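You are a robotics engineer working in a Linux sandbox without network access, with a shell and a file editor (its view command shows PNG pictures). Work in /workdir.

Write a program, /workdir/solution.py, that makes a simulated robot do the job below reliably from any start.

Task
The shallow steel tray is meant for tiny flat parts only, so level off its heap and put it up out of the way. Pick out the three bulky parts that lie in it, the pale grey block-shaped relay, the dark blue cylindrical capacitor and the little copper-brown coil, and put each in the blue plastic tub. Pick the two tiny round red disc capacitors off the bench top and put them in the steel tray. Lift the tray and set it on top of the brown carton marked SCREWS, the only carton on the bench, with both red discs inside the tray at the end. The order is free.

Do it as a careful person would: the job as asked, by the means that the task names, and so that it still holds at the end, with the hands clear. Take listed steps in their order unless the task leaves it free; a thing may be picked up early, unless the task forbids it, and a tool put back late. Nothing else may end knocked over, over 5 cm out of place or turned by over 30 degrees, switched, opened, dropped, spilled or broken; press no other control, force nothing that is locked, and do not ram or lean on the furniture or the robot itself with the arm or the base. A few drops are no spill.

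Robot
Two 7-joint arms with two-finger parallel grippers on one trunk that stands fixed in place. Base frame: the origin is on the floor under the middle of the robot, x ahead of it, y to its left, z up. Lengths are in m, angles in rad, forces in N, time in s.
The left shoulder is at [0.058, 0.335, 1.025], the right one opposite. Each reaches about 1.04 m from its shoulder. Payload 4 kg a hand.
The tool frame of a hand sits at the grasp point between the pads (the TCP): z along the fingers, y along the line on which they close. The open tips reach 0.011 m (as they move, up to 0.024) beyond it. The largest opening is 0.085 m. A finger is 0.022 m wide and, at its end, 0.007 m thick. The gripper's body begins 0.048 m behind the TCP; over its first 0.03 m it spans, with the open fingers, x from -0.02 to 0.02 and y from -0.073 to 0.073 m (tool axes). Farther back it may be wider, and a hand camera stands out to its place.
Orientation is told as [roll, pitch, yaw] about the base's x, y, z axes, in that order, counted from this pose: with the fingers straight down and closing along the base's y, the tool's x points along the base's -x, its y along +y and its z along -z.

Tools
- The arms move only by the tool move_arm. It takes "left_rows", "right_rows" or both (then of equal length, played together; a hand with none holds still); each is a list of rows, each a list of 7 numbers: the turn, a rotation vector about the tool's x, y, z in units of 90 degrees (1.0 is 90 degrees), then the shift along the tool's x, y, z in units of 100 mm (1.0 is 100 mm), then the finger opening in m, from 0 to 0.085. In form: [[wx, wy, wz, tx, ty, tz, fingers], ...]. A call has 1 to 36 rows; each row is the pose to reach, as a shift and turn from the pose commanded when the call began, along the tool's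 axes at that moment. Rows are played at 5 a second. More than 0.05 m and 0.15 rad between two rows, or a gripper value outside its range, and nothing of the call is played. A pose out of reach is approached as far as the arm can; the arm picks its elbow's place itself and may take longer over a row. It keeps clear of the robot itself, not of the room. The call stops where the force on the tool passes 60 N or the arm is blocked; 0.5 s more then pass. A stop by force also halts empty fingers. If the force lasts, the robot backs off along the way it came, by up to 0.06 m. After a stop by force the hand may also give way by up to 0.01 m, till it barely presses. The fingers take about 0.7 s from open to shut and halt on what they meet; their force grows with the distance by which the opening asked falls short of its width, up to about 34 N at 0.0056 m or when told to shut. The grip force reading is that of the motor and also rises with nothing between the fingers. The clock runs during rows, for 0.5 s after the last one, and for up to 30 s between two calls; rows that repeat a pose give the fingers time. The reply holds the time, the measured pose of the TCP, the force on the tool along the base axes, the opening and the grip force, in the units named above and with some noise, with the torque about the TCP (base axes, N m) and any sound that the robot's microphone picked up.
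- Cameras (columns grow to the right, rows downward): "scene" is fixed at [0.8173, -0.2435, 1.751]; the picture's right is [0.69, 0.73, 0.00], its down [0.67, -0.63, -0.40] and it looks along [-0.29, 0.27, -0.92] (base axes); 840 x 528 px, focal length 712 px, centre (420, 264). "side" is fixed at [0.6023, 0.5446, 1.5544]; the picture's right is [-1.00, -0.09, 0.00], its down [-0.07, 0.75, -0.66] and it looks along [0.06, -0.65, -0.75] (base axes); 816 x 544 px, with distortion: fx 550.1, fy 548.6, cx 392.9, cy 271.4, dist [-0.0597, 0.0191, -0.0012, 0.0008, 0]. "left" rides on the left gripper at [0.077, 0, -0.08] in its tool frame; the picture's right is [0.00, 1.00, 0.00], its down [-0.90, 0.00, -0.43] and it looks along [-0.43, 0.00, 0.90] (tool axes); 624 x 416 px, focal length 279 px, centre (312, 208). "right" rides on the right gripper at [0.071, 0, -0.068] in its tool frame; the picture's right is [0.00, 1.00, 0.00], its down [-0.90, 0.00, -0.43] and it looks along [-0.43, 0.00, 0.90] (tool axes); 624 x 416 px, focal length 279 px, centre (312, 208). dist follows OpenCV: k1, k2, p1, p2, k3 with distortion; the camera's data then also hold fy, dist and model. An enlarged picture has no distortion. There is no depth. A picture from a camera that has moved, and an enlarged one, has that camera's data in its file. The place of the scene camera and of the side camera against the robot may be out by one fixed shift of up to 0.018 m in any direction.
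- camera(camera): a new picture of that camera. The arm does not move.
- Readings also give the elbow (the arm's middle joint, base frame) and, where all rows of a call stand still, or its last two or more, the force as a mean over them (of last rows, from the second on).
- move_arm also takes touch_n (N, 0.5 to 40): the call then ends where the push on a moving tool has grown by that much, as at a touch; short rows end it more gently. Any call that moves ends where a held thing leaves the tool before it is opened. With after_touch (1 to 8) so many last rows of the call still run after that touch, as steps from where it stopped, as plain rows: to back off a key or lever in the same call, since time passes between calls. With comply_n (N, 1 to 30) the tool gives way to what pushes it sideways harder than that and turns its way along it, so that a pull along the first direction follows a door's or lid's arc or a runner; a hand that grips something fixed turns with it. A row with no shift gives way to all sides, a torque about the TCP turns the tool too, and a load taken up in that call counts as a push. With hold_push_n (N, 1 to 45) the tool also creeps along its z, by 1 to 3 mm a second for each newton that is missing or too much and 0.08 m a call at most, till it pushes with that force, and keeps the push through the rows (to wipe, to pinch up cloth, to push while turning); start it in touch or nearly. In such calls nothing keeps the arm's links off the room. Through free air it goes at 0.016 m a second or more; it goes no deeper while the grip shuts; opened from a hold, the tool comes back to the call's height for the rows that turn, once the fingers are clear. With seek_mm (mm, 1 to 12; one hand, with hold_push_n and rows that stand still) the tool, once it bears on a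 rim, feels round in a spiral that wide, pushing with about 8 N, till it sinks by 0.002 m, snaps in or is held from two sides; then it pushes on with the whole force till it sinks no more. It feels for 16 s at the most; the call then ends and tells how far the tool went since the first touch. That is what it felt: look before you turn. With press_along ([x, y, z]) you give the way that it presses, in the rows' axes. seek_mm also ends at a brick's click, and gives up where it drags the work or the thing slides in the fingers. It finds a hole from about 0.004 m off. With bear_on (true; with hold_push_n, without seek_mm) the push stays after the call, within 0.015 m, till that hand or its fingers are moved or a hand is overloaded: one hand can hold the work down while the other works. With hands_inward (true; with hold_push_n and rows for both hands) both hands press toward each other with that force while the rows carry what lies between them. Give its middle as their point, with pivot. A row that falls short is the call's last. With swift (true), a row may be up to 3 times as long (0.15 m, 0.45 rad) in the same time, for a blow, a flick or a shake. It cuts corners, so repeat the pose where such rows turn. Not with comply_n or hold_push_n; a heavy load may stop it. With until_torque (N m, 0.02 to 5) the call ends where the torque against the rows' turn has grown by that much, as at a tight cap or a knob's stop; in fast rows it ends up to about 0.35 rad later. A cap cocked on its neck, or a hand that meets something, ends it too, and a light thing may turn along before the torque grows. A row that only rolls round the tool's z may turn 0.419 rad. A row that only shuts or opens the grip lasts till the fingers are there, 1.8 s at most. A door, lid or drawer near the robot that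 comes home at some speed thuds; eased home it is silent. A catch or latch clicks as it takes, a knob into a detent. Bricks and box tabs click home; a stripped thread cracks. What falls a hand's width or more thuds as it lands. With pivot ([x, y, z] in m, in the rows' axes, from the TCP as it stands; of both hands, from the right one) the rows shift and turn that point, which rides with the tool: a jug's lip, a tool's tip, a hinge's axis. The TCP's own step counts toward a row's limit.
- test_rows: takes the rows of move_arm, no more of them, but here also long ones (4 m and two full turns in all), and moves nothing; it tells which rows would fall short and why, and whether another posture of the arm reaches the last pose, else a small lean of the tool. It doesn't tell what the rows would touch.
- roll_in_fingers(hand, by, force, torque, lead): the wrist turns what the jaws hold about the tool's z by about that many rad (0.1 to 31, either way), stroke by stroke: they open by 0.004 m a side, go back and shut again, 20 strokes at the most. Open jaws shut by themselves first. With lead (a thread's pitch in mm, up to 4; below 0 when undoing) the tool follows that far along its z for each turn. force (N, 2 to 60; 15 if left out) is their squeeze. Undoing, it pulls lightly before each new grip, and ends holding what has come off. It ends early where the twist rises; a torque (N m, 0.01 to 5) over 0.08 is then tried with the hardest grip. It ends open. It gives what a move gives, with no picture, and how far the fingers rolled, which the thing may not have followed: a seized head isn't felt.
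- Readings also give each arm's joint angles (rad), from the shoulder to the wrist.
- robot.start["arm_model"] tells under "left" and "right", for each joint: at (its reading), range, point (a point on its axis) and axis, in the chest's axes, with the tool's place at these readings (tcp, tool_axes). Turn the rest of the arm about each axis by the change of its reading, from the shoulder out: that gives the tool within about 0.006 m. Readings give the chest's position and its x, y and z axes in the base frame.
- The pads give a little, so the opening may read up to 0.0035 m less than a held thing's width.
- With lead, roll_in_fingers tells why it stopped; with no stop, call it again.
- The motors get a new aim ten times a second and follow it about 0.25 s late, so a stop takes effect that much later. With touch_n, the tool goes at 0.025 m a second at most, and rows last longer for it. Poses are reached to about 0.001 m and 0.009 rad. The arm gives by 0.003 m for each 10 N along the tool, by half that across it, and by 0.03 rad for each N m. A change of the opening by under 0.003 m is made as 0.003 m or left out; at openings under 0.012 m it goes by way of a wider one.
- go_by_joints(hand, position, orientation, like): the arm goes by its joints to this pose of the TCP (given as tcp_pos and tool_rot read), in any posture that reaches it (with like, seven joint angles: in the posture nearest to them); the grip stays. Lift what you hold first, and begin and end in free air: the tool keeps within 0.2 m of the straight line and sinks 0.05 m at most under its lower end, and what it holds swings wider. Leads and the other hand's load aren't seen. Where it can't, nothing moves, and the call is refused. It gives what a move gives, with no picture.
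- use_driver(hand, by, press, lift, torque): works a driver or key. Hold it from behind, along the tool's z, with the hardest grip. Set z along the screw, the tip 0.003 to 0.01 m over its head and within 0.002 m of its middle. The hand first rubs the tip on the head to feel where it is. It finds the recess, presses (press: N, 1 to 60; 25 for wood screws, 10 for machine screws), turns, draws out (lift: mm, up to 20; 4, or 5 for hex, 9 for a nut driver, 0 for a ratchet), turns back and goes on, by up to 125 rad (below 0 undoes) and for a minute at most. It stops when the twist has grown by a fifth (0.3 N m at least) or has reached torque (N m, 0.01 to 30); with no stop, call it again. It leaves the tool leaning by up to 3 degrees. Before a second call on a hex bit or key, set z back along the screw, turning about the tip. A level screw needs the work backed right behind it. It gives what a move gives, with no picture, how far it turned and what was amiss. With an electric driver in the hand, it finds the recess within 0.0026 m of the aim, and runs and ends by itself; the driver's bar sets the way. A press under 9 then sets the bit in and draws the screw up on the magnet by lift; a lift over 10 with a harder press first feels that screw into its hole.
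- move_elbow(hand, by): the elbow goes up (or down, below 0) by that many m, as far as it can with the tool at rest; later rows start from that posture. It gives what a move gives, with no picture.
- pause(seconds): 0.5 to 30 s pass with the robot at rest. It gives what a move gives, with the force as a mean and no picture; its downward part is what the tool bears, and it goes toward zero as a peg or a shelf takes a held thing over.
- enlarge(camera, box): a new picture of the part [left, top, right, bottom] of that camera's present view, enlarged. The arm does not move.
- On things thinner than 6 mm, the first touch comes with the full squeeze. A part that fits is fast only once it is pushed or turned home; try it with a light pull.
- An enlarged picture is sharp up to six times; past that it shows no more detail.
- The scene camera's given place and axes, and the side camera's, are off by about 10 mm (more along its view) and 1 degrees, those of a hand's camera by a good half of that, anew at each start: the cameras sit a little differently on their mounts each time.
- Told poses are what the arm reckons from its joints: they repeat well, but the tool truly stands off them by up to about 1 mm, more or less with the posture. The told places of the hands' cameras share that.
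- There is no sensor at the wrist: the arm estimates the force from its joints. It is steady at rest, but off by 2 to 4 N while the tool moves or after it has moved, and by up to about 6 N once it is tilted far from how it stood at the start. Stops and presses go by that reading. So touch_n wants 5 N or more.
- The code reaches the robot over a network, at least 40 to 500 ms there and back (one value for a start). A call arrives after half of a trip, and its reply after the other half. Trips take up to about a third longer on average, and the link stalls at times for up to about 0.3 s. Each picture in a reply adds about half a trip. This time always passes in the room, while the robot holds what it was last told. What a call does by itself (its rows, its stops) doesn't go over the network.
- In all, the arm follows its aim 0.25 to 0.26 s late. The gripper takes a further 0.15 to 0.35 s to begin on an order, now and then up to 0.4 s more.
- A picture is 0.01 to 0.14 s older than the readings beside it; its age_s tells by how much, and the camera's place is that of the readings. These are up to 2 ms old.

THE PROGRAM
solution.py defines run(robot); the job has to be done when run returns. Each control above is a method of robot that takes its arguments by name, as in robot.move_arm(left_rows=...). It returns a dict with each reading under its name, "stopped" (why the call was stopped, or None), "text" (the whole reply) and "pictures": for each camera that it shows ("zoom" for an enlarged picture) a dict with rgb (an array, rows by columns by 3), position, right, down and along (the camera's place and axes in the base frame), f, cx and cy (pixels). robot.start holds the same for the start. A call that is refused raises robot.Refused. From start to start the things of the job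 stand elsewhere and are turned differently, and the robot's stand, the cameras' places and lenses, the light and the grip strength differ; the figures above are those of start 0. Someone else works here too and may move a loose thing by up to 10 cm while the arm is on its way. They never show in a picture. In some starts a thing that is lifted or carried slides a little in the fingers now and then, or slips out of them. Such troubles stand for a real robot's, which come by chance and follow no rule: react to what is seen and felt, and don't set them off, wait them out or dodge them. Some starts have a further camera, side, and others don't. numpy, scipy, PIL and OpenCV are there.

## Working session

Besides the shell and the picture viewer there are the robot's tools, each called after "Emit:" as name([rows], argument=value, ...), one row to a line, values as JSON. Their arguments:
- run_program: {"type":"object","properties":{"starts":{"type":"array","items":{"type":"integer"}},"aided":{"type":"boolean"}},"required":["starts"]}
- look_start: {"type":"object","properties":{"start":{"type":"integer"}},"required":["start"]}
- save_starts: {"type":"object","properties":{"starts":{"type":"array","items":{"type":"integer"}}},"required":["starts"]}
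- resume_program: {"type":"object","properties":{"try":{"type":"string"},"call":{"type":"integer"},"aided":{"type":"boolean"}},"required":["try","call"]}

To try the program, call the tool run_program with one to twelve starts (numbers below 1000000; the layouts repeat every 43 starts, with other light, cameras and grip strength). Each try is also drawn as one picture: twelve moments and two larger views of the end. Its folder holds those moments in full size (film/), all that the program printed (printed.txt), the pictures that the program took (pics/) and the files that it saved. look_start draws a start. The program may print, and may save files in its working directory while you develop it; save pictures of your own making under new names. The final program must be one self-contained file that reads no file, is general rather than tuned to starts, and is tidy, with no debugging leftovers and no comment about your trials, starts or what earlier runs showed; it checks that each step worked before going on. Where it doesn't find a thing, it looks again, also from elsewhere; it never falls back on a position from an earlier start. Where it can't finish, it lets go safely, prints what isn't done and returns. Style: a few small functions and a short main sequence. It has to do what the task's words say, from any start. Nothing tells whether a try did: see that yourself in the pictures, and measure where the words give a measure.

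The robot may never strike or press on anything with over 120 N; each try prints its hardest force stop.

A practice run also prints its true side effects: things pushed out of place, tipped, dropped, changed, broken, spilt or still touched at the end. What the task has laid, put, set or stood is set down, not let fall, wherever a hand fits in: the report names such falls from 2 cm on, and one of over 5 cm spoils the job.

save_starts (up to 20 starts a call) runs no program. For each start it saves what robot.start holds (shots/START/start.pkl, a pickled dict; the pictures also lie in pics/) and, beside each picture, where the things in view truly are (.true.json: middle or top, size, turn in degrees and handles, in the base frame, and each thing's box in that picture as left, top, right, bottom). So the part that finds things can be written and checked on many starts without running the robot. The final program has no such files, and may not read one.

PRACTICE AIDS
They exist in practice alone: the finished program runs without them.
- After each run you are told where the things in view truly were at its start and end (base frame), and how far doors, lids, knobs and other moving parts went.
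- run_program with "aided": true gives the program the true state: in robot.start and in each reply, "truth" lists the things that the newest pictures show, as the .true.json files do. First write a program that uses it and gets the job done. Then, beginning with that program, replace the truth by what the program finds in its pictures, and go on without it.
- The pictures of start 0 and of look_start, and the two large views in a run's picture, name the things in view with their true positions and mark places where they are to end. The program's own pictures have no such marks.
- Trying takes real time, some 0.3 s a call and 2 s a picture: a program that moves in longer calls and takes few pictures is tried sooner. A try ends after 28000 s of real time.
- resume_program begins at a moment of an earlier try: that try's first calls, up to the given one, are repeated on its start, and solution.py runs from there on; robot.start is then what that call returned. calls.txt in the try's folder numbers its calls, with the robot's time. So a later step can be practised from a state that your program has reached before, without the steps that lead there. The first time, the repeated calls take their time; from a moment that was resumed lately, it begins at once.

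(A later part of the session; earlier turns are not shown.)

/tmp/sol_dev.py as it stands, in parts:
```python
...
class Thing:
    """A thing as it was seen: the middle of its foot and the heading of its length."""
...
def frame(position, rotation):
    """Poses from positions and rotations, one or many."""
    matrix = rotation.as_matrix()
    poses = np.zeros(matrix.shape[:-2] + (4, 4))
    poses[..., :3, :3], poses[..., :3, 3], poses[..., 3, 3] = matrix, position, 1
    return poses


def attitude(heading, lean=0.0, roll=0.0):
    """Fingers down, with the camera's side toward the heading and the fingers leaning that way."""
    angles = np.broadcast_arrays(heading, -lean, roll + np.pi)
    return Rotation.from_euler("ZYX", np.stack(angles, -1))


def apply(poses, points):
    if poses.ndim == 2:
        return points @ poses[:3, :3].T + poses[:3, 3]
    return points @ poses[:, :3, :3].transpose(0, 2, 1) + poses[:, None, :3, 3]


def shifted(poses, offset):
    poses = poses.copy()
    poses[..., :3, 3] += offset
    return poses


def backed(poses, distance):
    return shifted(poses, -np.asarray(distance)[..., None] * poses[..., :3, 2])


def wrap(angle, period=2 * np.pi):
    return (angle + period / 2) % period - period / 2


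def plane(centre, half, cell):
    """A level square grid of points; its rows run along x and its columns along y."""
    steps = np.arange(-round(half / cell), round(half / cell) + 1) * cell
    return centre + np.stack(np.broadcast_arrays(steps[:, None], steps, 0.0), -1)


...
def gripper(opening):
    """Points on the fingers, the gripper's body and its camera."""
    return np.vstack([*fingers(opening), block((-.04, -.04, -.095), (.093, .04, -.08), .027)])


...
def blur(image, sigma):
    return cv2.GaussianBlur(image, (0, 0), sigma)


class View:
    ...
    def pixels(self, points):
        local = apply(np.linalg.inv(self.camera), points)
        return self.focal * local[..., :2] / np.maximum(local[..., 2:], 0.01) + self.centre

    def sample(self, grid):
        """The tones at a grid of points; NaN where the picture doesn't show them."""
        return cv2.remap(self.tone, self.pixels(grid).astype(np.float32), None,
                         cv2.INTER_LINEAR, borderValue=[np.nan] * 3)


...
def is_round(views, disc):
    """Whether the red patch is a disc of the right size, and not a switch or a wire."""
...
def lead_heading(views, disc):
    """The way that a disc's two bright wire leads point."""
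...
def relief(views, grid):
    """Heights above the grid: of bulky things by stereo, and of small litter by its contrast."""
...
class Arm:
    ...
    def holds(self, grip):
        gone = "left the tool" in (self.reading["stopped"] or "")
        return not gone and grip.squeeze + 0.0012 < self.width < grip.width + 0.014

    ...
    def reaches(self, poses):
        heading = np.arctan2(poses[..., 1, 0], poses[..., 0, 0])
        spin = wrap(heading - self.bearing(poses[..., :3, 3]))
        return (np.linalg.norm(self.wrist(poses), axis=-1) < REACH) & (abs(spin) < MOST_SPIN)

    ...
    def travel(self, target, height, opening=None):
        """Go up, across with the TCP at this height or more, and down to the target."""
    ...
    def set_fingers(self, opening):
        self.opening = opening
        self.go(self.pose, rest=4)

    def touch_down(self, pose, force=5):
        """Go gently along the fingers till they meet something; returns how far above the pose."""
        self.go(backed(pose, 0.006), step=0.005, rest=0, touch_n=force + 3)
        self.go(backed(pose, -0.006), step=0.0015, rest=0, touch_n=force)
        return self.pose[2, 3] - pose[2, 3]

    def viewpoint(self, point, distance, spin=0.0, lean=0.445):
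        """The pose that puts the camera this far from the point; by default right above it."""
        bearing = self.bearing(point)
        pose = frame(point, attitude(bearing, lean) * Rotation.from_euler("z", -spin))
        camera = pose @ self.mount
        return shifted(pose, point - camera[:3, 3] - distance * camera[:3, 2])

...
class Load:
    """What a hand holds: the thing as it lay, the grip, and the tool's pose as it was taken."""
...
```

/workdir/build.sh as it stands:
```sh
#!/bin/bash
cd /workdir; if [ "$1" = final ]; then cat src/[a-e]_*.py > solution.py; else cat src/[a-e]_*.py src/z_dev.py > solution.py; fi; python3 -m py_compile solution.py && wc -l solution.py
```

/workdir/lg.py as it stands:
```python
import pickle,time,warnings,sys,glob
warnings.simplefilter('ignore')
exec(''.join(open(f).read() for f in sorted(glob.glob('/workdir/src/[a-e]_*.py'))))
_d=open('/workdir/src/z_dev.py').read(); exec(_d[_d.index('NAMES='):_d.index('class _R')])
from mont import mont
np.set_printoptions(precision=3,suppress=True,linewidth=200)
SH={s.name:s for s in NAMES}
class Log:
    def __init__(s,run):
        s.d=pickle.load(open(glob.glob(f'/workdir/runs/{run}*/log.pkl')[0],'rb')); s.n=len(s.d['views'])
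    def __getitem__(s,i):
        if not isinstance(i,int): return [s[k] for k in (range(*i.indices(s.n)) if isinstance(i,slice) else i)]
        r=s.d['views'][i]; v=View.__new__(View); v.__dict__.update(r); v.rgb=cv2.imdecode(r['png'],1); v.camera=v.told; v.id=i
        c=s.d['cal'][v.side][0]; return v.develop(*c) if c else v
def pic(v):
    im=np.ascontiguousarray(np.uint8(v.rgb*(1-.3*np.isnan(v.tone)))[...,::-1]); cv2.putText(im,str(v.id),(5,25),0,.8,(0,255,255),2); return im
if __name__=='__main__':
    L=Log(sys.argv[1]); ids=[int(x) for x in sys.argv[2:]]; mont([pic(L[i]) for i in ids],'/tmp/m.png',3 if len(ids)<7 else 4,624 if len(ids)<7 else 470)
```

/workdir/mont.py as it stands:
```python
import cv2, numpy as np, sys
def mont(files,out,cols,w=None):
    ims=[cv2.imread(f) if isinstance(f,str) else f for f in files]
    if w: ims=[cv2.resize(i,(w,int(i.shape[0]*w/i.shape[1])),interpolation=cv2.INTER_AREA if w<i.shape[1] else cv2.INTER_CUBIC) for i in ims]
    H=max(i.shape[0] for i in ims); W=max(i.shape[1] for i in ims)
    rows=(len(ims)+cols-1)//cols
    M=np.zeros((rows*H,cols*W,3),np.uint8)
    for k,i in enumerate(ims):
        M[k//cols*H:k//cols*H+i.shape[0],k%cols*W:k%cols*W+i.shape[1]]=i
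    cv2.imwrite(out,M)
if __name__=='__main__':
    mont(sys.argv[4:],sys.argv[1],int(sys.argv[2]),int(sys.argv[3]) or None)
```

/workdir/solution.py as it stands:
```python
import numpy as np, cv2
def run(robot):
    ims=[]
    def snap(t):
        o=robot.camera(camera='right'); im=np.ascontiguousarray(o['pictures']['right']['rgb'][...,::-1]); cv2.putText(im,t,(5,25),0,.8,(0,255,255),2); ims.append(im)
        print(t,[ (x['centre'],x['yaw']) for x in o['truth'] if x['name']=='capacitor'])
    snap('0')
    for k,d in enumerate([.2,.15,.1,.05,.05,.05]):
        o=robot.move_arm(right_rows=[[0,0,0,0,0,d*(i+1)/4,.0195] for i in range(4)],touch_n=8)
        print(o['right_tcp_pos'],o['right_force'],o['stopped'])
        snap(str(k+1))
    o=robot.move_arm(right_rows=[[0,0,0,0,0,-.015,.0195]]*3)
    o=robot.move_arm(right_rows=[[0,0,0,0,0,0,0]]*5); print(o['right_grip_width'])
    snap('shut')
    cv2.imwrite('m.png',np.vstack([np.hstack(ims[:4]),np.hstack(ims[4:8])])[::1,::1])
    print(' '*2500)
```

Emit:
resume_program(try="013_start3", call=102, aided=true)

```text
start 3: the program ran to its end; ended at 215 s after 16 calls; force stops 0; side effects: none; picture: runs/014_start3/film.png
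truly, at the start (base frame, m): relay middle [0.72, -0.01, 0.775], turned 180.0 degrees; blue parts tub middle [0.708, -0.122, 0.78], turned -176.0 degrees; capacitor middle [0.642, -0.006, 0.771], turned -90.0 degrees; choke coil middle [0.684, -0.012, 0.77], turned 180.0 degrees; disc capacitor middle [0.67, 0.409, 0.763], turned -139.0 degrees; parts tray middle [0.68, -0.01, 0.77], turned 175.0 degrees; disc capacitor middle [0.714, 0.32, 0.762], turned -70.0 degrees; spares box middle [0.701, -0.262, 0.805], turned -87.0 degrees; far socket switch middle [0.523, 0.345, 0.798], turned to -10.0 degrees (shut -10.0, open 10.0); black plug adapter middle [0.514, 0.401, 0.812], turned -120.0 degrees; middle socket switch middle [0.546, 0.383, 0.798], turned to -10.0 degrees (shut -10.0, open 10.0); heat sink middle [0.574, 0.284, 0.775], turned -130.0 degrees; orange iron plug middle [0.54, 0.434, 0.808], turned -120.0 degrees; extension board middle [0.529, 0.392, 0.778], turned -120.0 degrees; near socket switch middle [0.567, 0.419, 0.798], turned to -10.0 degrees (shut -10.0, open 10.0); soldering iron middle [0.571, 0.349, 0.773], turned -123.0 degrees
truly, at the end (base frame, m): relay middle [0.693, -0.123, 0.775], turned -86.0 degrees; blue parts tub middle [0.709, -0.122, 0.78], turned -176.0 degrees; capacitor middle [0.699, -0.009, 0.771], turned -93.0 degrees; choke coil middle [0.743, -0.123, 0.77], turned 146.0 degrees; disc capacitor middle [0.67, 0.409, 0.763], turned -139.0 degrees; parts tray middle [0.683, -0.009, 0.77], turned 175.0 degrees; disc capacitor middle [0.714, 0.32, 0.762], turned -70.0 degrees; spares box middle [0.701, -0.262, 0.805], turned -87.0 degrees; sprung battery contact middle [0.792, 0.009, 0.785], slid to -0.0 (shut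 0.0, open 0.004); iron rest middle [0.565, 0.12, 0.782], turned -92.0 degrees; AV line tester middle [0.68, 0.15, 0.777], turned -176.0 degrees; battery checker middle [0.82, 0.03, 0.775], turned -8.0 degrees; tester switch middle [0.715, 0.162, 0.795], turned to -10.0 degrees (shut -10.0, open 10.0); black test button middle [0.848, 0.047, 0.78], slid to -0.0 (shut 0.0, open 0.001); AA battery middle [0.883, -0.051, 0.767], turned -87.0 degrees; brass wool tip cleaner middle [0.785, 0.19, 0.773], turned 180.0 degrees
truly, parts that move: far socket switch turns from -10 (shut) to 10 (open) degrees: -10 at the start, -10 to -10 on the way, -10 at the end; middle socket switch turns from -10 (shut) to 10 (open) degrees: -10 at the start, -10 to -10 on the way, -10 at the end; near socket switch turns from -10 (shut) to 10 (open) degrees: -10 at the start, -10 to -10 on the way, -10 at the end; sprung battery contact slides from 0 (shut) to 4 (open) mm: -0 at the start, -0 to -0 on the way, -0 at the end; black test button slides from 0 (shut) to 1 (open) mm: -0 at the start, -0 to -0 on the way, -0 at the end; tester switch turns from -10 (shut) to 10 (open) degrees: -10 at the start, -10 to -10 on the way, -10 at the end; mains switch turns from -10 (shut) to 10 (open) degrees: 10 at the start, 10 to 10 on the way, 10 at the end
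```

```bash
cd /workdir && cat runs/014_start3/printed.txt | cut -c1-200 | head -20; cp /tmp/sol_dev.py solution.py
```

```text
0 [([0.645, -0.005, 0.771], -90.0)]
[0.6593, -0.0282, 0.8297] [-0.3, -1.5, 1.8] None
1 [([0.699, -0.009, 0.771], -93.0)]
[0.6555, -0.0226, 0.8155] [-0.7, -1.7, 0.9] None
2 [([0.699, -0.009, 0.771], -93.0)]
[0.6535, -0.0199, 0.8063] [-0.3, -1.1, 1.3] None
3 [([0.699, -0.009, 0.771], -93.0)]
[0.653, -0.018, 0.8025] [-0.3, -0.6, 0.8] None
4 [([0.699, -0.009, 0.771], -93.0)]
[0.6515, -0.0159, 0.7976] [-0.2, -0.7, 1.2] None
5 [([0.699, -0.009, 0.771], -93.0)]
[0.6506, -0.0139, 0.7931] [-1.1, 0.2, 0.8] None
6 [([0.699, -0.009, 0.771], -93.0)]
0.0
shut [([0.699, -0.009, 0.771], -93.0)]
                                                                                                                                                                                                        
```

View /workdir/runs/014_start3/m.png

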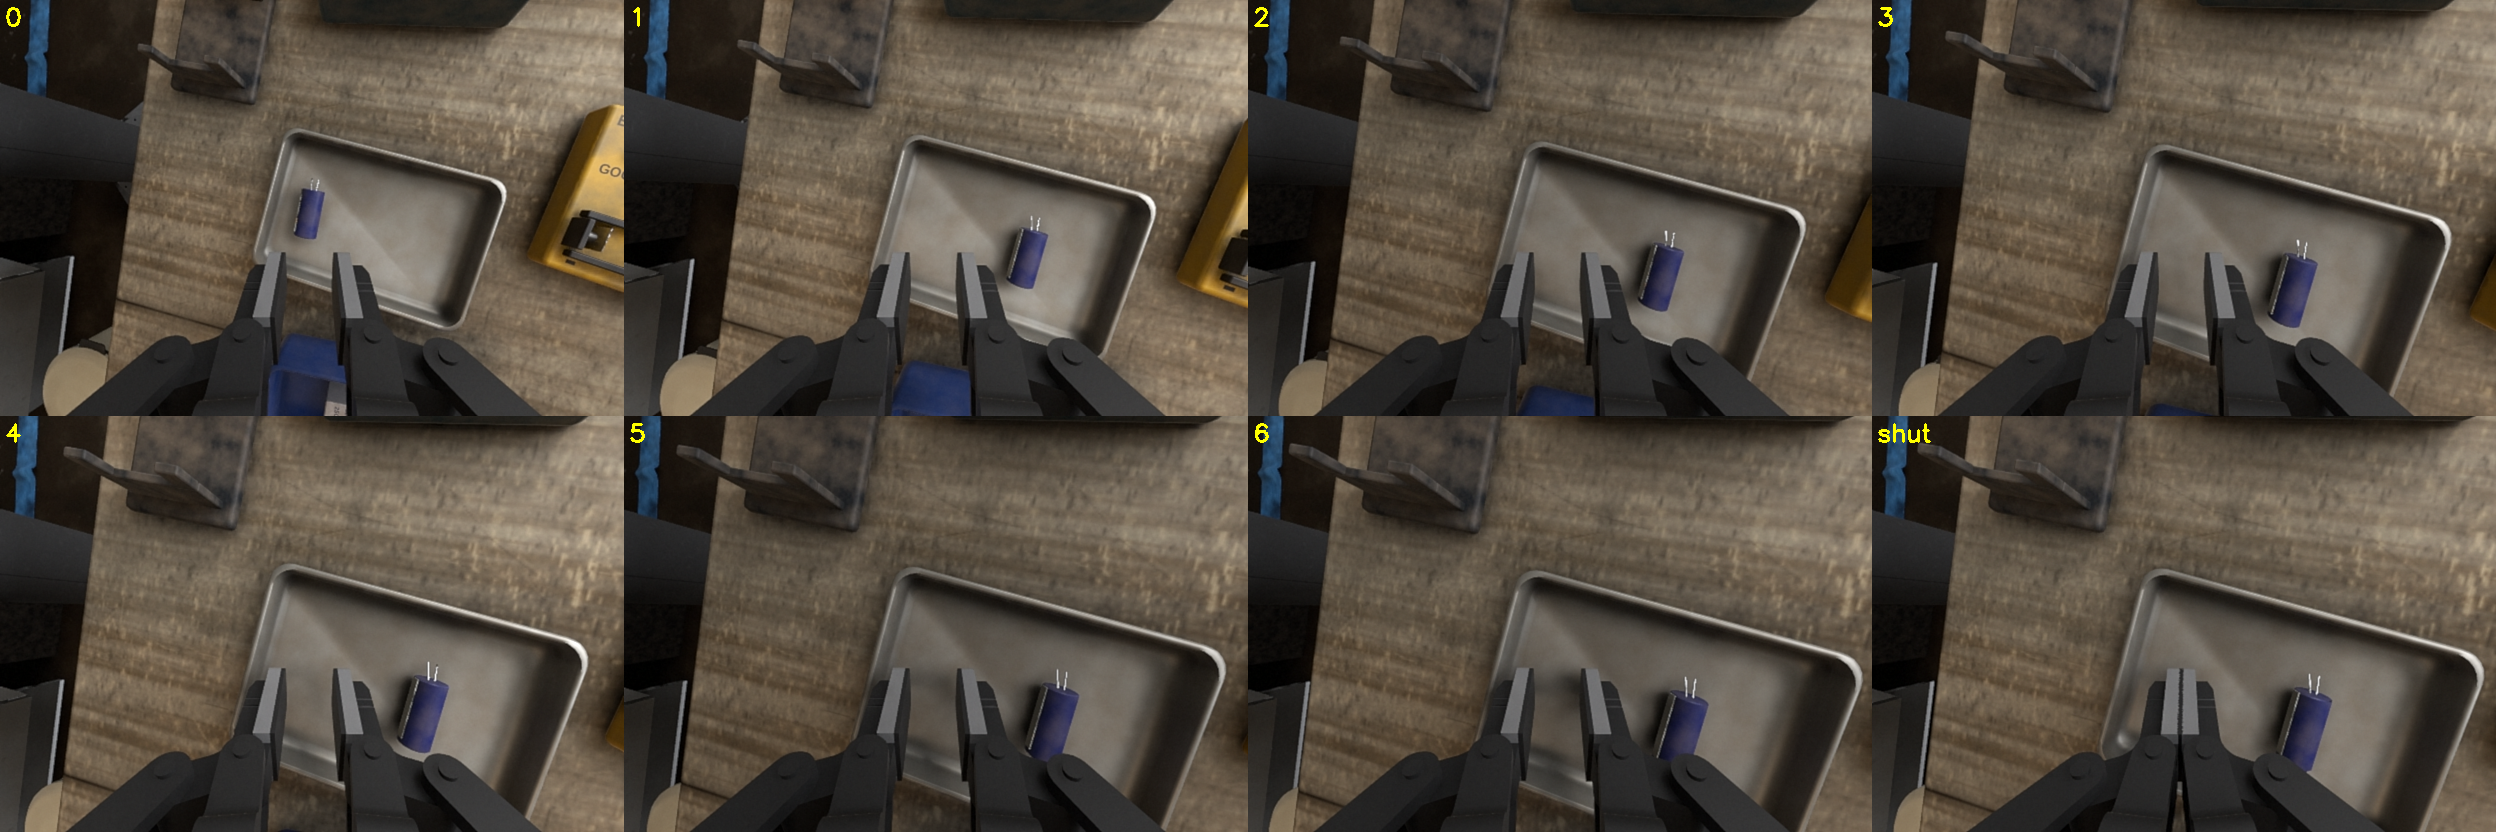

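```bash
cd /workdir
cat > lit.py <<'E'
from lg import *
import os
def cases(runs):
    out=[]
    for r in runs:
        L=Log(r); seen=[]
        for ids,name,c,rad,sure,foot,yaw,score in L.d['locate']:
            if name=='disc' and len(ids)==3 and rad<.05 and score>1:
                vs=L[ids]; d=Thing(DISC,foot)
                if any(np.linalg.norm(foot-s)<.01 for s in seen) or not is_round(vs,d): continue
                seen.append(foot); out.append((r,vs,replace(d,yaw=lead_heading(vs,d))))
    return out
def ortho(v,grid): return cv2.remap(v.rgb[...,::-1].copy(),v.pixels(grid).astype(np.float32),None,cv2.INTER_LINEAR)
if __name__=='__main__':
    C=cases([os.path.basename(d) for d in sorted(glob.glob('runs/01[23]_*'))])
    ims=[]
    for r,vs,d in C:
        g=plane(d.foot+.001*UP,.03,.0002); im=ortho(vs[0],g)
        h=relief(vs,plane(d.foot,.13,.001))[100:161,100:161]
        m=cv2.resize(np.uint8(h>0),im.shape[:2],interpolation=cv2.INTER_NEAREST)
        cs,_=cv2.findContours(m,cv2.RETR_LIST,cv2.CHAIN_APPROX_NONE); cv2.drawContours(im,cs,-1,(0,255,0),1)
        cv2.putText(im,r[4:],(3,15),0,.5,(0,255,255),1); ims.append(im)
    mont(ims,'/tmp/m.png',5,330)
E
python3 lit.py
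```

```text
(no output)
```

View /tmp/m.png

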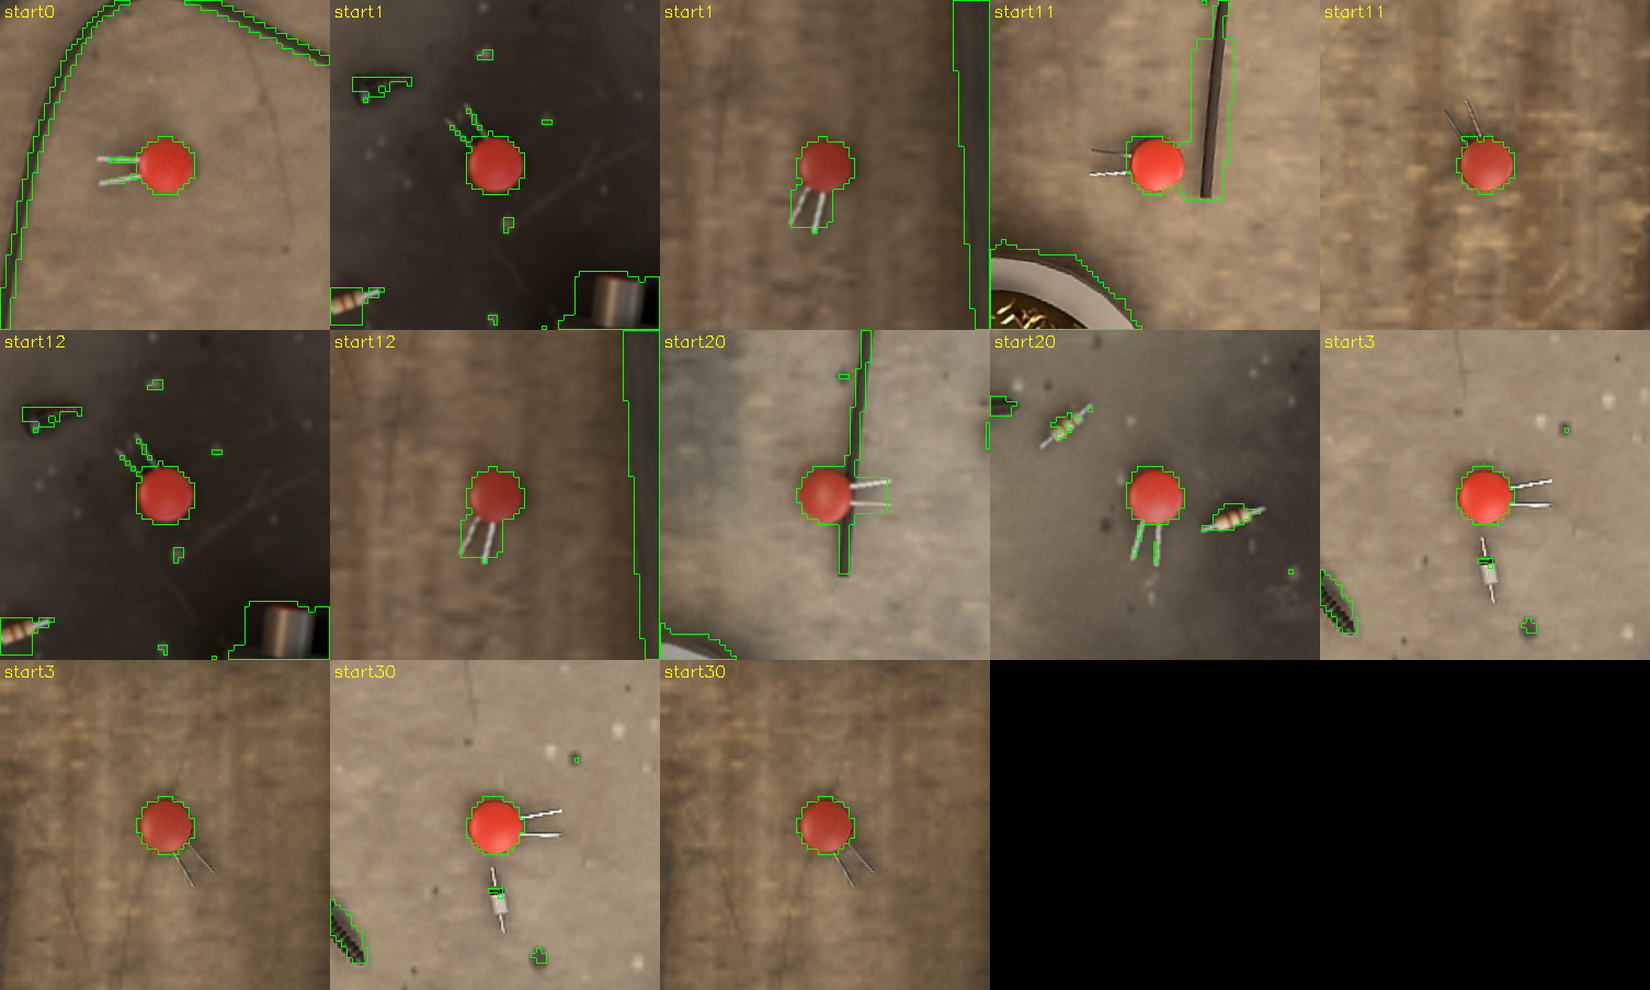

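```bash
cd /workdir && sed -i "s#glob.glob(f'/workdir/runs/{run}\*/log.pkl')\[0\]#f'/workdir/runs/{run}/log.pkl'#" lg.py && cat > lit2.py <<'E'
from lit import *
C=cases([os.path.basename(d) for d in sorted(glob.glob('runs/01[23]_*'))])
pickle.dump([(r,[v.id for v in vs],d.foot,d.yaw) for r,vs,d in C],open('/tmp/cases.pkl','wb'))
ims=[]
for r,vs,d in C:
    g=plane(d.foot+.001*UP,.03,.0003); im=ortho(vs[0],g)
    E=[]
    for v in vs:
        t=v.sample(g); 
        e=np.linalg.norm((t-blur(t,1.5))*(1,1,1),axis=-1)
        E.append(blur(e,1.5))
    e=np.nanmean(E,0); med=np.nanmedian(e)
    h=np.uint8(np.nan_to_num(e/.06).clip(0,1)*255)
    cv2.putText(im,r[4:]+' %.3f'%med,(3,15),0,.45,(0,255,255),1); ims+= [im,cv2.applyColorMap(h,cv2.COLORMAP_JET)]
mont(ims,'/tmp/m.png',8,240)
E
python3 lit2.py
```

```text
(no output)
```

View /tmp/m.png

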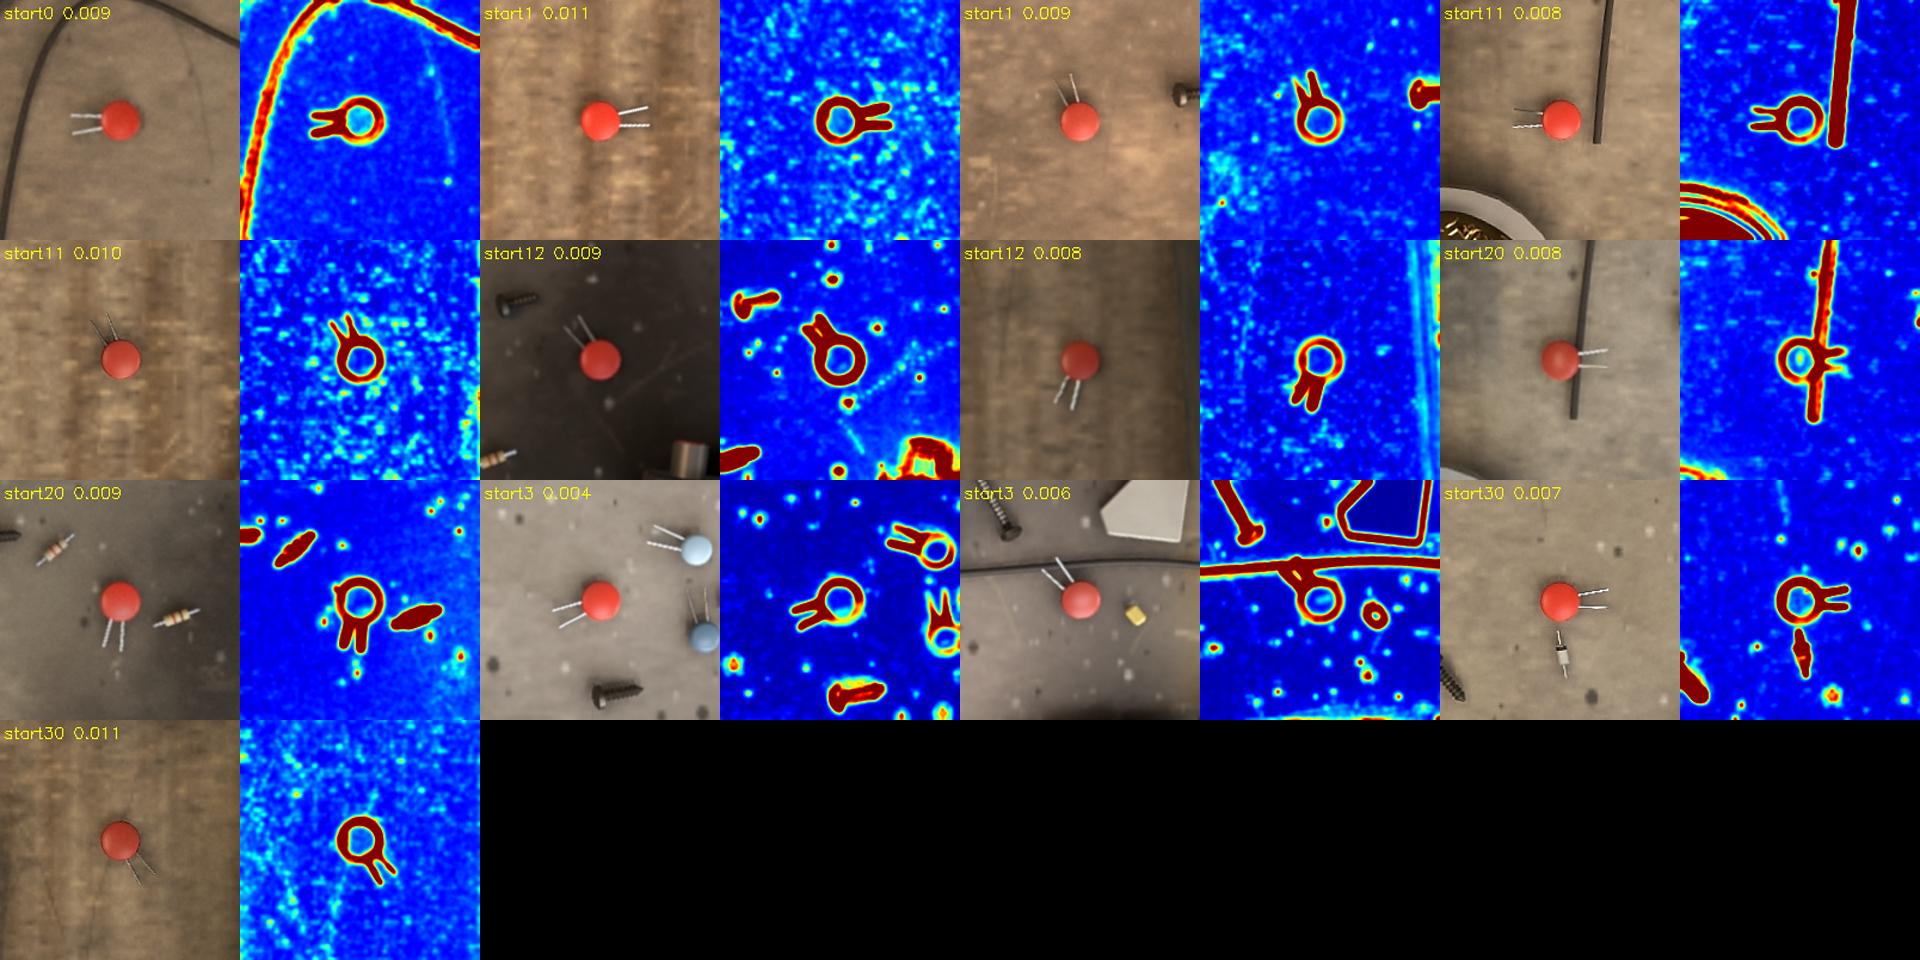

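```bash
cd /workdir && grep -vE ' no (relay|coil|capacitor|disc)' runs/013_start3/dev.txt | cut -c1-120 | sed -n 132,160p; python3 lg.py 013_start3 88 91 92 95; for s in 1 11 12; do grep -E 'plan_pick disc|0.0060 ->|touch_down' runs/013_start$s/dev.txt | grep -A2 'plan_pick disc' | cut -c1-110; done
```

```text
    v88+3 r0.11 no tray 0.00 @(0.569 -0.010 0.760 -4) err(-114.0 -2.5 1)
[245 468s] plan_pick disc cost 0.25 (0.674 0.411 0.787) h42 l22 r-0 w0.0090 spot (0, 0) cpu 0.0
    v91+1 r0.02    disc 1.28 @(0.673 0.411 0.760 -180) err(0.2 -0.9 -41)
[249 474s] confirm [-0.2  0.   0. ] cpu 0.0
[251 480s] touch_down 1.6 mm F[-0.7, -0.8, 0.5] cpu 0.0
      !! 253 ['stopped in row 4 (left hand): the held thing left the tool; the commanded pose is now the measured one']
[253 484s] set_fingers 0.0060 -> 0.0067 f3 cpu 0.0
[254 486s] set_fingers 0.0160 -> 0.0159 f0 cpu 0.0
[255 488s] pick FAILED cpu 0.9
    v92+3 r0.04    disc 1.30 @(0.675 0.412 0.760 -180) err(0.5 -0.4 -52)
[263 498s] is_round True cpu 0.0
[263 498s] lead_heading disc 1.30 @(0.675 0.412 0.760 236) err(0.5 -0.4 4) cpu 0.0
    v92+3 r0.11 no tray 0.00 @(0.569 -0.010 0.760 -4) err(-114.0 -2.5 1)
[263 498s] plan_pick disc cost 0.31 (0.673 0.408 0.786) h-119 l12 r0 w0.0090 spot (0, 0) cpu 0.0
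    v95+1 r0.02    disc 1.31 @(0.675 0.411 0.760 -180) err(0.3 -1.2 -52)
[267 507s] confirm [-0.2 -0.8  0. ] cpu 0.0
[269 513s] touch_down 1.0 mm F[1.1, -1.0, 0.6] cpu 0.0
[271 517s] set_fingers 0.0060 -> 0.0087 f10 cpu 0.0
[272 519s] pick HELD 0.0087 cpu 0.9
[272 519s] plan_put cost 0.01 (0.703 -0.012 0.790) h-25 l12 r-0 cpu 0.7
    here 0.89 rival 0.89 [-2.  0.  0.]
[274 528s] confirm [0. 0. 0.] cpu 0.1
[276 534s] touch_down -0.2 mm F[-0.2, -1.0, -0.3] cpu 0.0
    here 0.63 rival 0.63 [ 0. -2.  0.]
[277 534s] confirm [0. 0. 0.] cpu 0.1
[278 537s] set_fingers 0.0160 -> 0.0159 f0 cpu 0.0
    v98+3 r0.13    tray 1.23 @(0.685 -0.009 0.760 175) err(1.0 0.0 -0)
    v98+3 r0.07    disc 1.22 @(0.668 -0.008 0.764 -180) err(0.0 -0.2 5)
    v98+3 r0.07    disc 1.10 @(0.699 -0.010 0.764 -180) err(0.5 -0.4 28)
[140 279s] plan_pick disc cost 0.56 (0.880 0.124 0.788) h4 l28 r-0 w0.0165 spot (0.004, 0) cpu 0.0
[146 292s] touch_down -0.6 mm F[-0.3, -1.2, 0.1] cpu 0.0
[153 309s] touch_down 2.5 mm F[1.1, -1.1, 1.4] cpu 0.0
[176 346s] plan_pick disc cost 0.02 (0.869 0.268 0.788) h22 l22 r-0 w0.0090 spot (0, 0) cpu 0.0
[182 359s] touch_down -0.4 mm F[-0.8, -0.8, 0.1] cpu 0.0
[184 363s] set_fingers 0.0060 -> 0.0092 f12 cpu 0.0
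[141 251s] plan_pick disc cost 1.80 (0.789 0.226 0.785) h-85 l42 r-0 w0.0090 spot (0, 0) cpu 0.0
[147 264s] touch_down -0.1 mm F[1.2, 2.5, 2.0] cpu 0.0
[149 268s] set_fingers 0.0060 -> 0.0092 f10 cpu 0.0
--
[177 314s] plan_pick disc cost 0.25 (0.878 0.126 0.786) h25 l35 r-0 w0.0090 spot (0, 0) cpu 0.0
[183 326s] touch_down 0.2 mm F[-2.8, 0.2, 1.9] cpu 0.0
[185 329s] set_fingers 0.0060 -> 0.0092 f8 cpu 0.0
[141 241s] plan_pick disc cost 0.29 (0.808 0.371 0.787) h33 l18 r-0 w0.0090 spot (0, 0) cpu 0.0
[147 252s] touch_down -0.1 mm F[-0.1, -1.0, 2.5] cpu 0.0
[149 255s] set_fingers 0.0060 -> 0.0093 f19 cpu 0.0
--
[171 289s] plan_pick disc cost 0.30 (0.672 0.086 0.786) h-22 l7 r-0 w0.0090 spot (0, 0) cpu 0.0
[177 300s] touch_down -0.3 mm F[0.7, 0.6, 2.0] cpu 0.0
[179 303s] set_fingers 0.0060 -> 0.0093 f22 cpu 0.0
```

View /tmp/m.png

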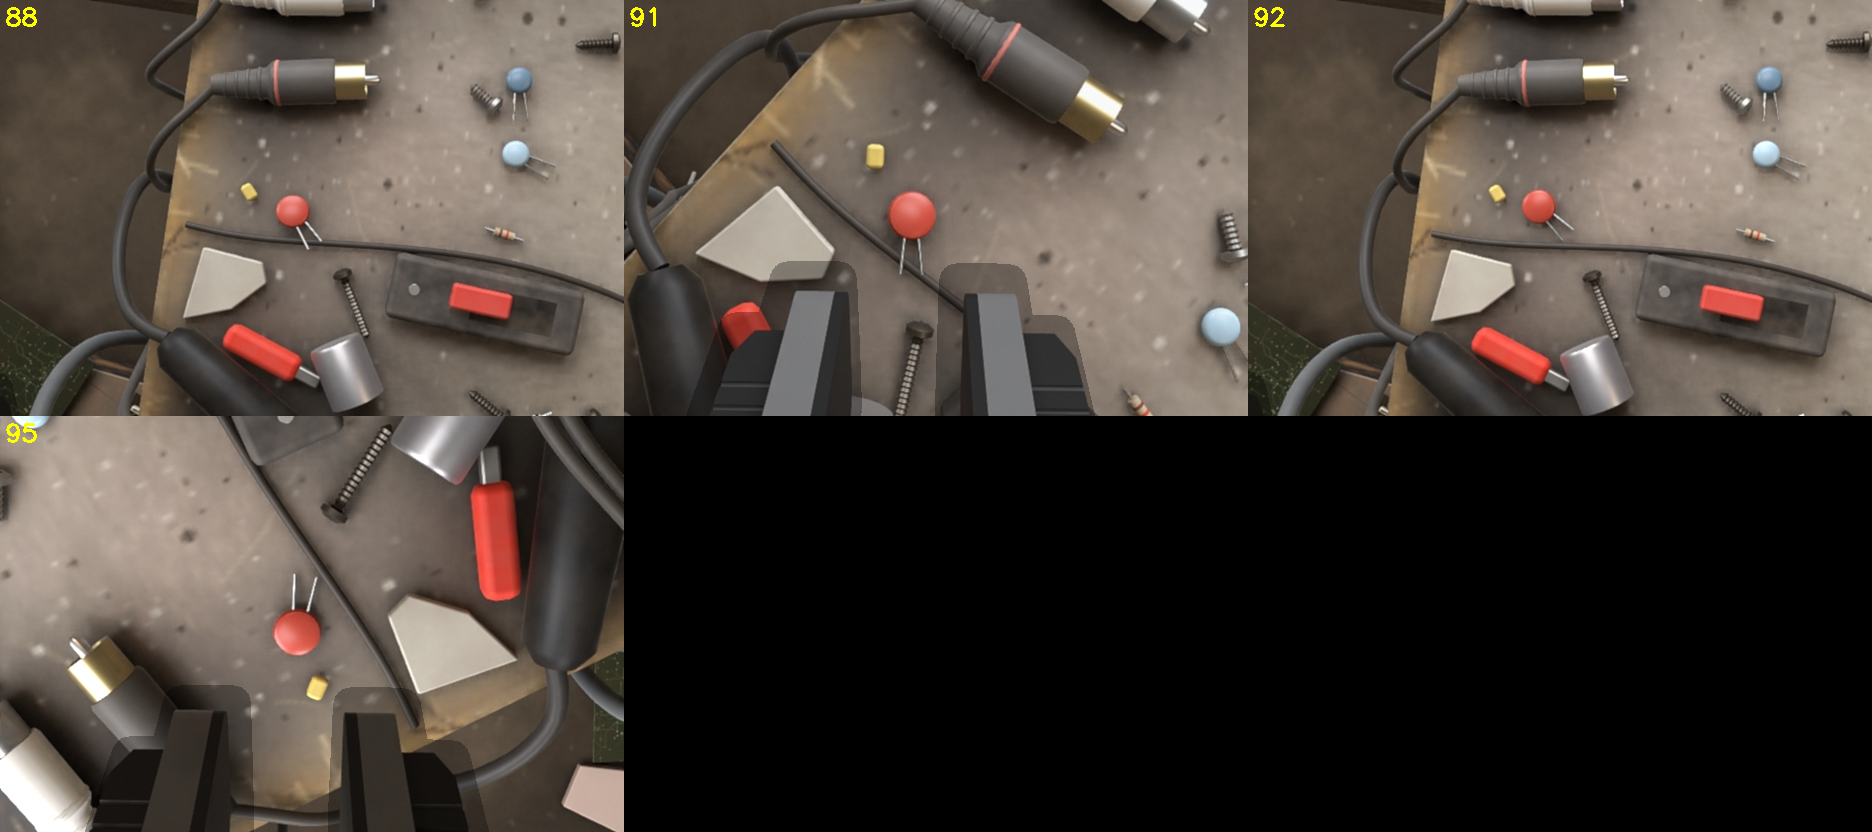

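```bash
cd /workdir && cat > x15.py <<'E'

def run(robot):
    class R:
        def __getattr__(s,k): return getattr(robot,k)
    r=R(); r.start=dict(robot.pause(seconds=.5)); r.start['pictures']=robot.camera(camera='left')['pictures']
    arm=Arm(r,'left'); f=open('out.txt','w'); last=np.array([.712,.323,.76])
    def disc():
        for k in range(3):
            T=[t for t in robot.enlarge(camera='left',box=[150,100,470,330])['truth'] if t['name']=='disc capacitor' and t['size'][0]>.0165 and np.hypot(*(t['centre']-last)[:2])<.06]
            if T: break
            arm.go(arm.viewpoint(last,.2))
        t=T[0]; a=np.radians(t['yaw']); c=np.array(t['centre'])-.004*np.array([np.cos(a),np.sin(a),0]); c[2]=.76
        return Thing(DISC,c,a),t['tilt']
    grip=GRIPS[DISC][0]
    d,_=disc()
    for lean in (17,30):
      for away in (0,1):
        for skew in (20,-30,40,-55,70):
            last=d.foot
            L=np.radians(lean); h=d.yaw+np.radians(skew)+np.pi*away
            P=[]
            for hh,ll in ((h,L),(h+np.pi,-L)):
                p=frame(d.foot+DISC.bite*UP,attitude(hh,ll)); along=min(DISC.bite/2/np.sin(L),HALF_PAD)
                p=shifted(p,np.copysign(HALF_PAD-along,ll)*p[:3,0]); pts=apply(p,gripper(.016))
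                p=backed(p,(pts[:,2].min()-.76)/p[2,2])
                if arm.reaches(p): P.append(p)
            if not P: print(lean,away,skew,'no reach',file=f); continue
            p=P[0]
            arm.travel(backed(p,.03),.85,.016); t=arm.touch_down(p); arm.go(backed(arm.pose,-.0005)); arm.set_fingers(.006); w=arm.width; g=arm.reading['left_grip_force']
            ok=arm.holds(grip)
            if ok:
                q=arm.pose; arm.load=Load(d,grip,q)
                arm.go(shifted(q,.01*UP),step=.005); arm.load and arm.go(shifted(q,(.03,0,.01)),shifted(q,(0,0,.01)),step=.02)
                ok=arm.load is not None; w2=arm.width
                arm.go(shifted(q,.0005*UP),step=.003)
            arm.load=None; arm.set_fingers(.016); arm.go(backed(arm.pose,.05),step=.02)
            d2,tilt=disc()
            print('lean',lean,'leads under pad' if away else 'leads free','skew',skew,'touch %.1f w %.4f f%.0f'%(t*1000,w,g),ok,'%.4f'%(w2 if ok else 0),'moved %.1f turned %.0f tilt %s'%(np.linalg.norm(d2.foot-d.foot)*1000,np.degrees(wrap(d2.yaw-d.yaw)),tilt),file=f,flush=True); d=d2
    print(' '*2500)
E
cat src/[a-d]_*.py x15.py > solution.py; sed -n 158,166p runs/013_start3/calls.txt
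```

```text
158 311.2 s enlarge
159 313.5 s move_arm
160 313.8 s enlarge
161 315.9 s move_arm
162 321.0 s move_arm
163 322.7 s move_arm
164 323.0 s enlarge
165 326.2 s move_arm
166 329.2 s move_arm
```

Emit:
resume_program(try="013_start3", call=164, aided=true)

```text
start 3: the program ran to its end; ended at 557 s after 119 calls; force stops 0; side effects: screw tipped; screw was pushed out of place; picture: runs/015_start3/film.png
truly, at the start (base frame, m): relay middle [0.72, -0.01, 0.775], turned 180.0 degrees; blue parts tub middle [0.708, -0.122, 0.78], turned -176.0 degrees; capacitor middle [0.642, -0.006, 0.771], turned -90.0 degrees; choke coil middle [0.684, -0.012, 0.77], turned 180.0 degrees; disc capacitor middle [0.67, 0.409, 0.763], turned -139.0 degrees; parts tray middle [0.68, -0.01, 0.77], turned 175.0 degrees; disc capacitor middle [0.714, 0.32, 0.762], turned -70.0 degrees; spares box middle [0.701, -0.262, 0.805], turned -87.0 degrees; far socket switch middle [0.523, 0.345, 0.798], turned to -10.0 degrees (shut -10.0, open 10.0); black plug adapter middle [0.514, 0.401, 0.812], turned -120.0 degrees; middle socket switch middle [0.546, 0.383, 0.798], turned to -10.0 degrees (shut -10.0, open 10.0); heat sink middle [0.574, 0.284, 0.775], turned -130.0 degrees; orange iron plug middle [0.54, 0.434, 0.808], turned -120.0 degrees; extension board middle [0.529, 0.392, 0.778], turned -120.0 degrees; near socket switch middle [0.567, 0.419, 0.798], turned to -10.0 degrees (shut -10.0, open 10.0); soldering iron middle [0.571, 0.349, 0.773], turned -123.0 degrees
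truly, at the end (base frame, m): relay middle [0.671, -0.126, 0.775], turned -59.0 degrees; blue parts tub middle [0.707, -0.118, 0.78], turned -175.0 degrees; capacitor middle [0.727, -0.141, 0.771], turned -176.0 degrees; choke coil middle [0.742, -0.12, 0.77], turned 146.0 degrees; disc capacitor middle [0.67, 0.409, 0.763], turned -139.0 degrees; parts tray middle [0.683, -0.008, 0.77], turned 175.0 degrees; disc capacitor middle [0.727, 0.302, 0.762], turned -21.0 degrees; spares box middle [0.701, -0.262, 0.805], turned -87.0 degrees; diode middle [0.717, 0.289, 0.761], turned -170.0 degrees; screw middle [0.724, 0.26, 0.762], turned 40.0 degrees; black jumper wire middle [0.672, 0.308, 0.761]; screw middle [0.758, 0.292, 0.762], turned 20.0 degrees; screw middle [0.743, 0.332, 0.762], turned 108.0 degrees; disc capacitor middle [0.698, 0.344, 0.762], turned -110.0 degrees; disc capacitor middle [0.717, 0.349, 0.762], turned -171.0 degrees; screw middle [0.768, 0.285, 0.762], turned 70.0 degrees
truly, parts that move: far socket switch turns from -10 (shut) to 10 (open) degrees: -10 at the start, -10 to -10 on the way, -10 at the end; middle socket switch turns from -10 (shut) to 10 (open) degrees: -10 at the start, -10 to -10 on the way, -10 at the end; near socket switch turns from -10 (shut) to 10 (open) degrees: -10 at the start, -10 to -10 on the way, -10 at the end; sprung battery contact slides from 0 (shut) to 4 (open) mm: -0 at the start, -0 to -0 on the way, -0 at the end; tester switch turns from -10 (shut) to 10 (open) degrees: -10 at the start, -10 to -10 on the way, -10 at the end; black test button slides from 0 (shut) to 1 (open) mm: -0 at the start, -0 to -0 on the way, -0 at the end; red slider slides from 0 (shut) to 12 (open) mm: -0 at the start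, -0 to -0 on the way, -0 at the end
```

```bash
cd /workdir && cat runs/015_start3/out.txt; ./build.sh
```

```text
lean 17 leads free skew 20 touch 0.5 w 0.0093 f23 True 0.0093 moved 1.4 turned 12 tilt 2
lean 17 leads free skew -30 touch 0.3 w 0.0081 f4 False 0.0000 moved 3.5 turned -24 tilt 2
lean 17 leads free skew 40 touch 0.3 w 0.0061 f0 False 0.0000 moved 4.6 turned 6 tilt 2
17 0 -55 no reach
lean 17 leads free skew 70 touch 3.0 w 0.0067 f1 False 0.0000 moved 2.9 turned 1 tilt 2
lean 17 leads under pad skew 20 touch 0.5 w 0.0096 f11 False 0.0000 moved 1.0 turned 9 tilt 2
lean 17 leads under pad skew -30 touch 0.4 w 0.0096 f10 True 0.0096 moved 1.1 turned -2 tilt 2
17 1 40 no reach
lean 17 leads under pad skew -55 touch 1.5 w 0.0087 f8 True 0.0087 moved 1.7 turned -16 tilt 2
17 1 70 no reach
lean 30 leads free skew 20 touch 0.4 w 0.0096 f10 True 0.0096 moved 0.1 turned -1 tilt 2
30 0 -30 no reach
lean 30 leads free skew 40 touch 0.4 w 0.0084 f9 False 0.0000 moved 3.1 turned 11 tilt 2
30 0 -55 no reach
lean 30 leads free skew 70 touch 1.8 w 0.0064 f0 False 0.0000 moved 6.3 turned -3 tilt 2
30 1 20 no reach
lean 30 leads under pad skew -30 touch 1.5 w 0.0067 f0 False 0.0000 moved 7.8 turned 4 tilt 2
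30 1 40 no reach
lean 30 leads under pad skew -55 touch 0.4 w 0.0055 f0 False 0.0000 moved 10.0 turned 52 tilt 2
30 1 70 no reach
986 solution.py
```

```bash
cd /workdir
grep -E 'v[0-9]+\+[13] r0.0[24] +disc' runs/013_start20/dev.txt | cut -c1-60; python3 - <<'E'
from lg import *
L=Log('013_start20')
for i in range(84,104):
    print(i,[(t['name'],t['centre'],t['yaw']) for t in L.d['views'][i]['truth'] if t['name']=='resistor' and t['centre'][0]>.83])
mont([pic(L[i]) for i in (88,91,92,95)],'/tmp/m.png',4,480)
E
```

```text
    v84+3 r0.04    disc 1.35 @(0.780 0.274 0.759 -180) err(-
    v87+1 r0.02    disc 1.38 @(0.780 0.274 0.759 -180) err(-
    v93+3 r0.04    disc 1.24 @(0.875 0.379 0.759 -180) err(-
    v96+1 r0.02    disc 1.31 @(0.876 0.379 0.759 -180) err(-
    v97+3 r0.04    disc 1.24 @(0.876 0.378 0.759 -180) err(-
    v100+1 r0.02    disc 1.27 @(0.876 0.378 0.759 -180) err(
84 []
85 []
86 []
87 []
88 []
89 []
90 []
91 []
92 []
93 [('resistor', [0.863, 0.363, 0.761], -50.0), ('resistor', [0.88, 0.394, 0.761], -70.0)]
94 [('resistor', [0.88, 0.394, 0.761], -70.0), ('resistor', [0.863, 0.363, 0.761], -50.0)]
95 []
96 [('resistor', [0.863, 0.363, 0.761], -50.0), ('resistor', [0.88, 0.394, 0.761], -70.0)]
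97 [('resistor', [0.863, 0.363, 0.761], -50.0), ('resistor', [0.886, 0.395, 0.761], -72.0)]
98 [('resistor', [0.863, 0.363, 0.761], -50.0), ('resistor', [0.886, 0.395, 0.761], -72.0)]
99 []
100 [('resistor', [0.863, 0.363, 0.761], -50.0), ('resistor', [0.886, 0.395, 0.761], -72.0)]
101 []
102 []
103 []
```

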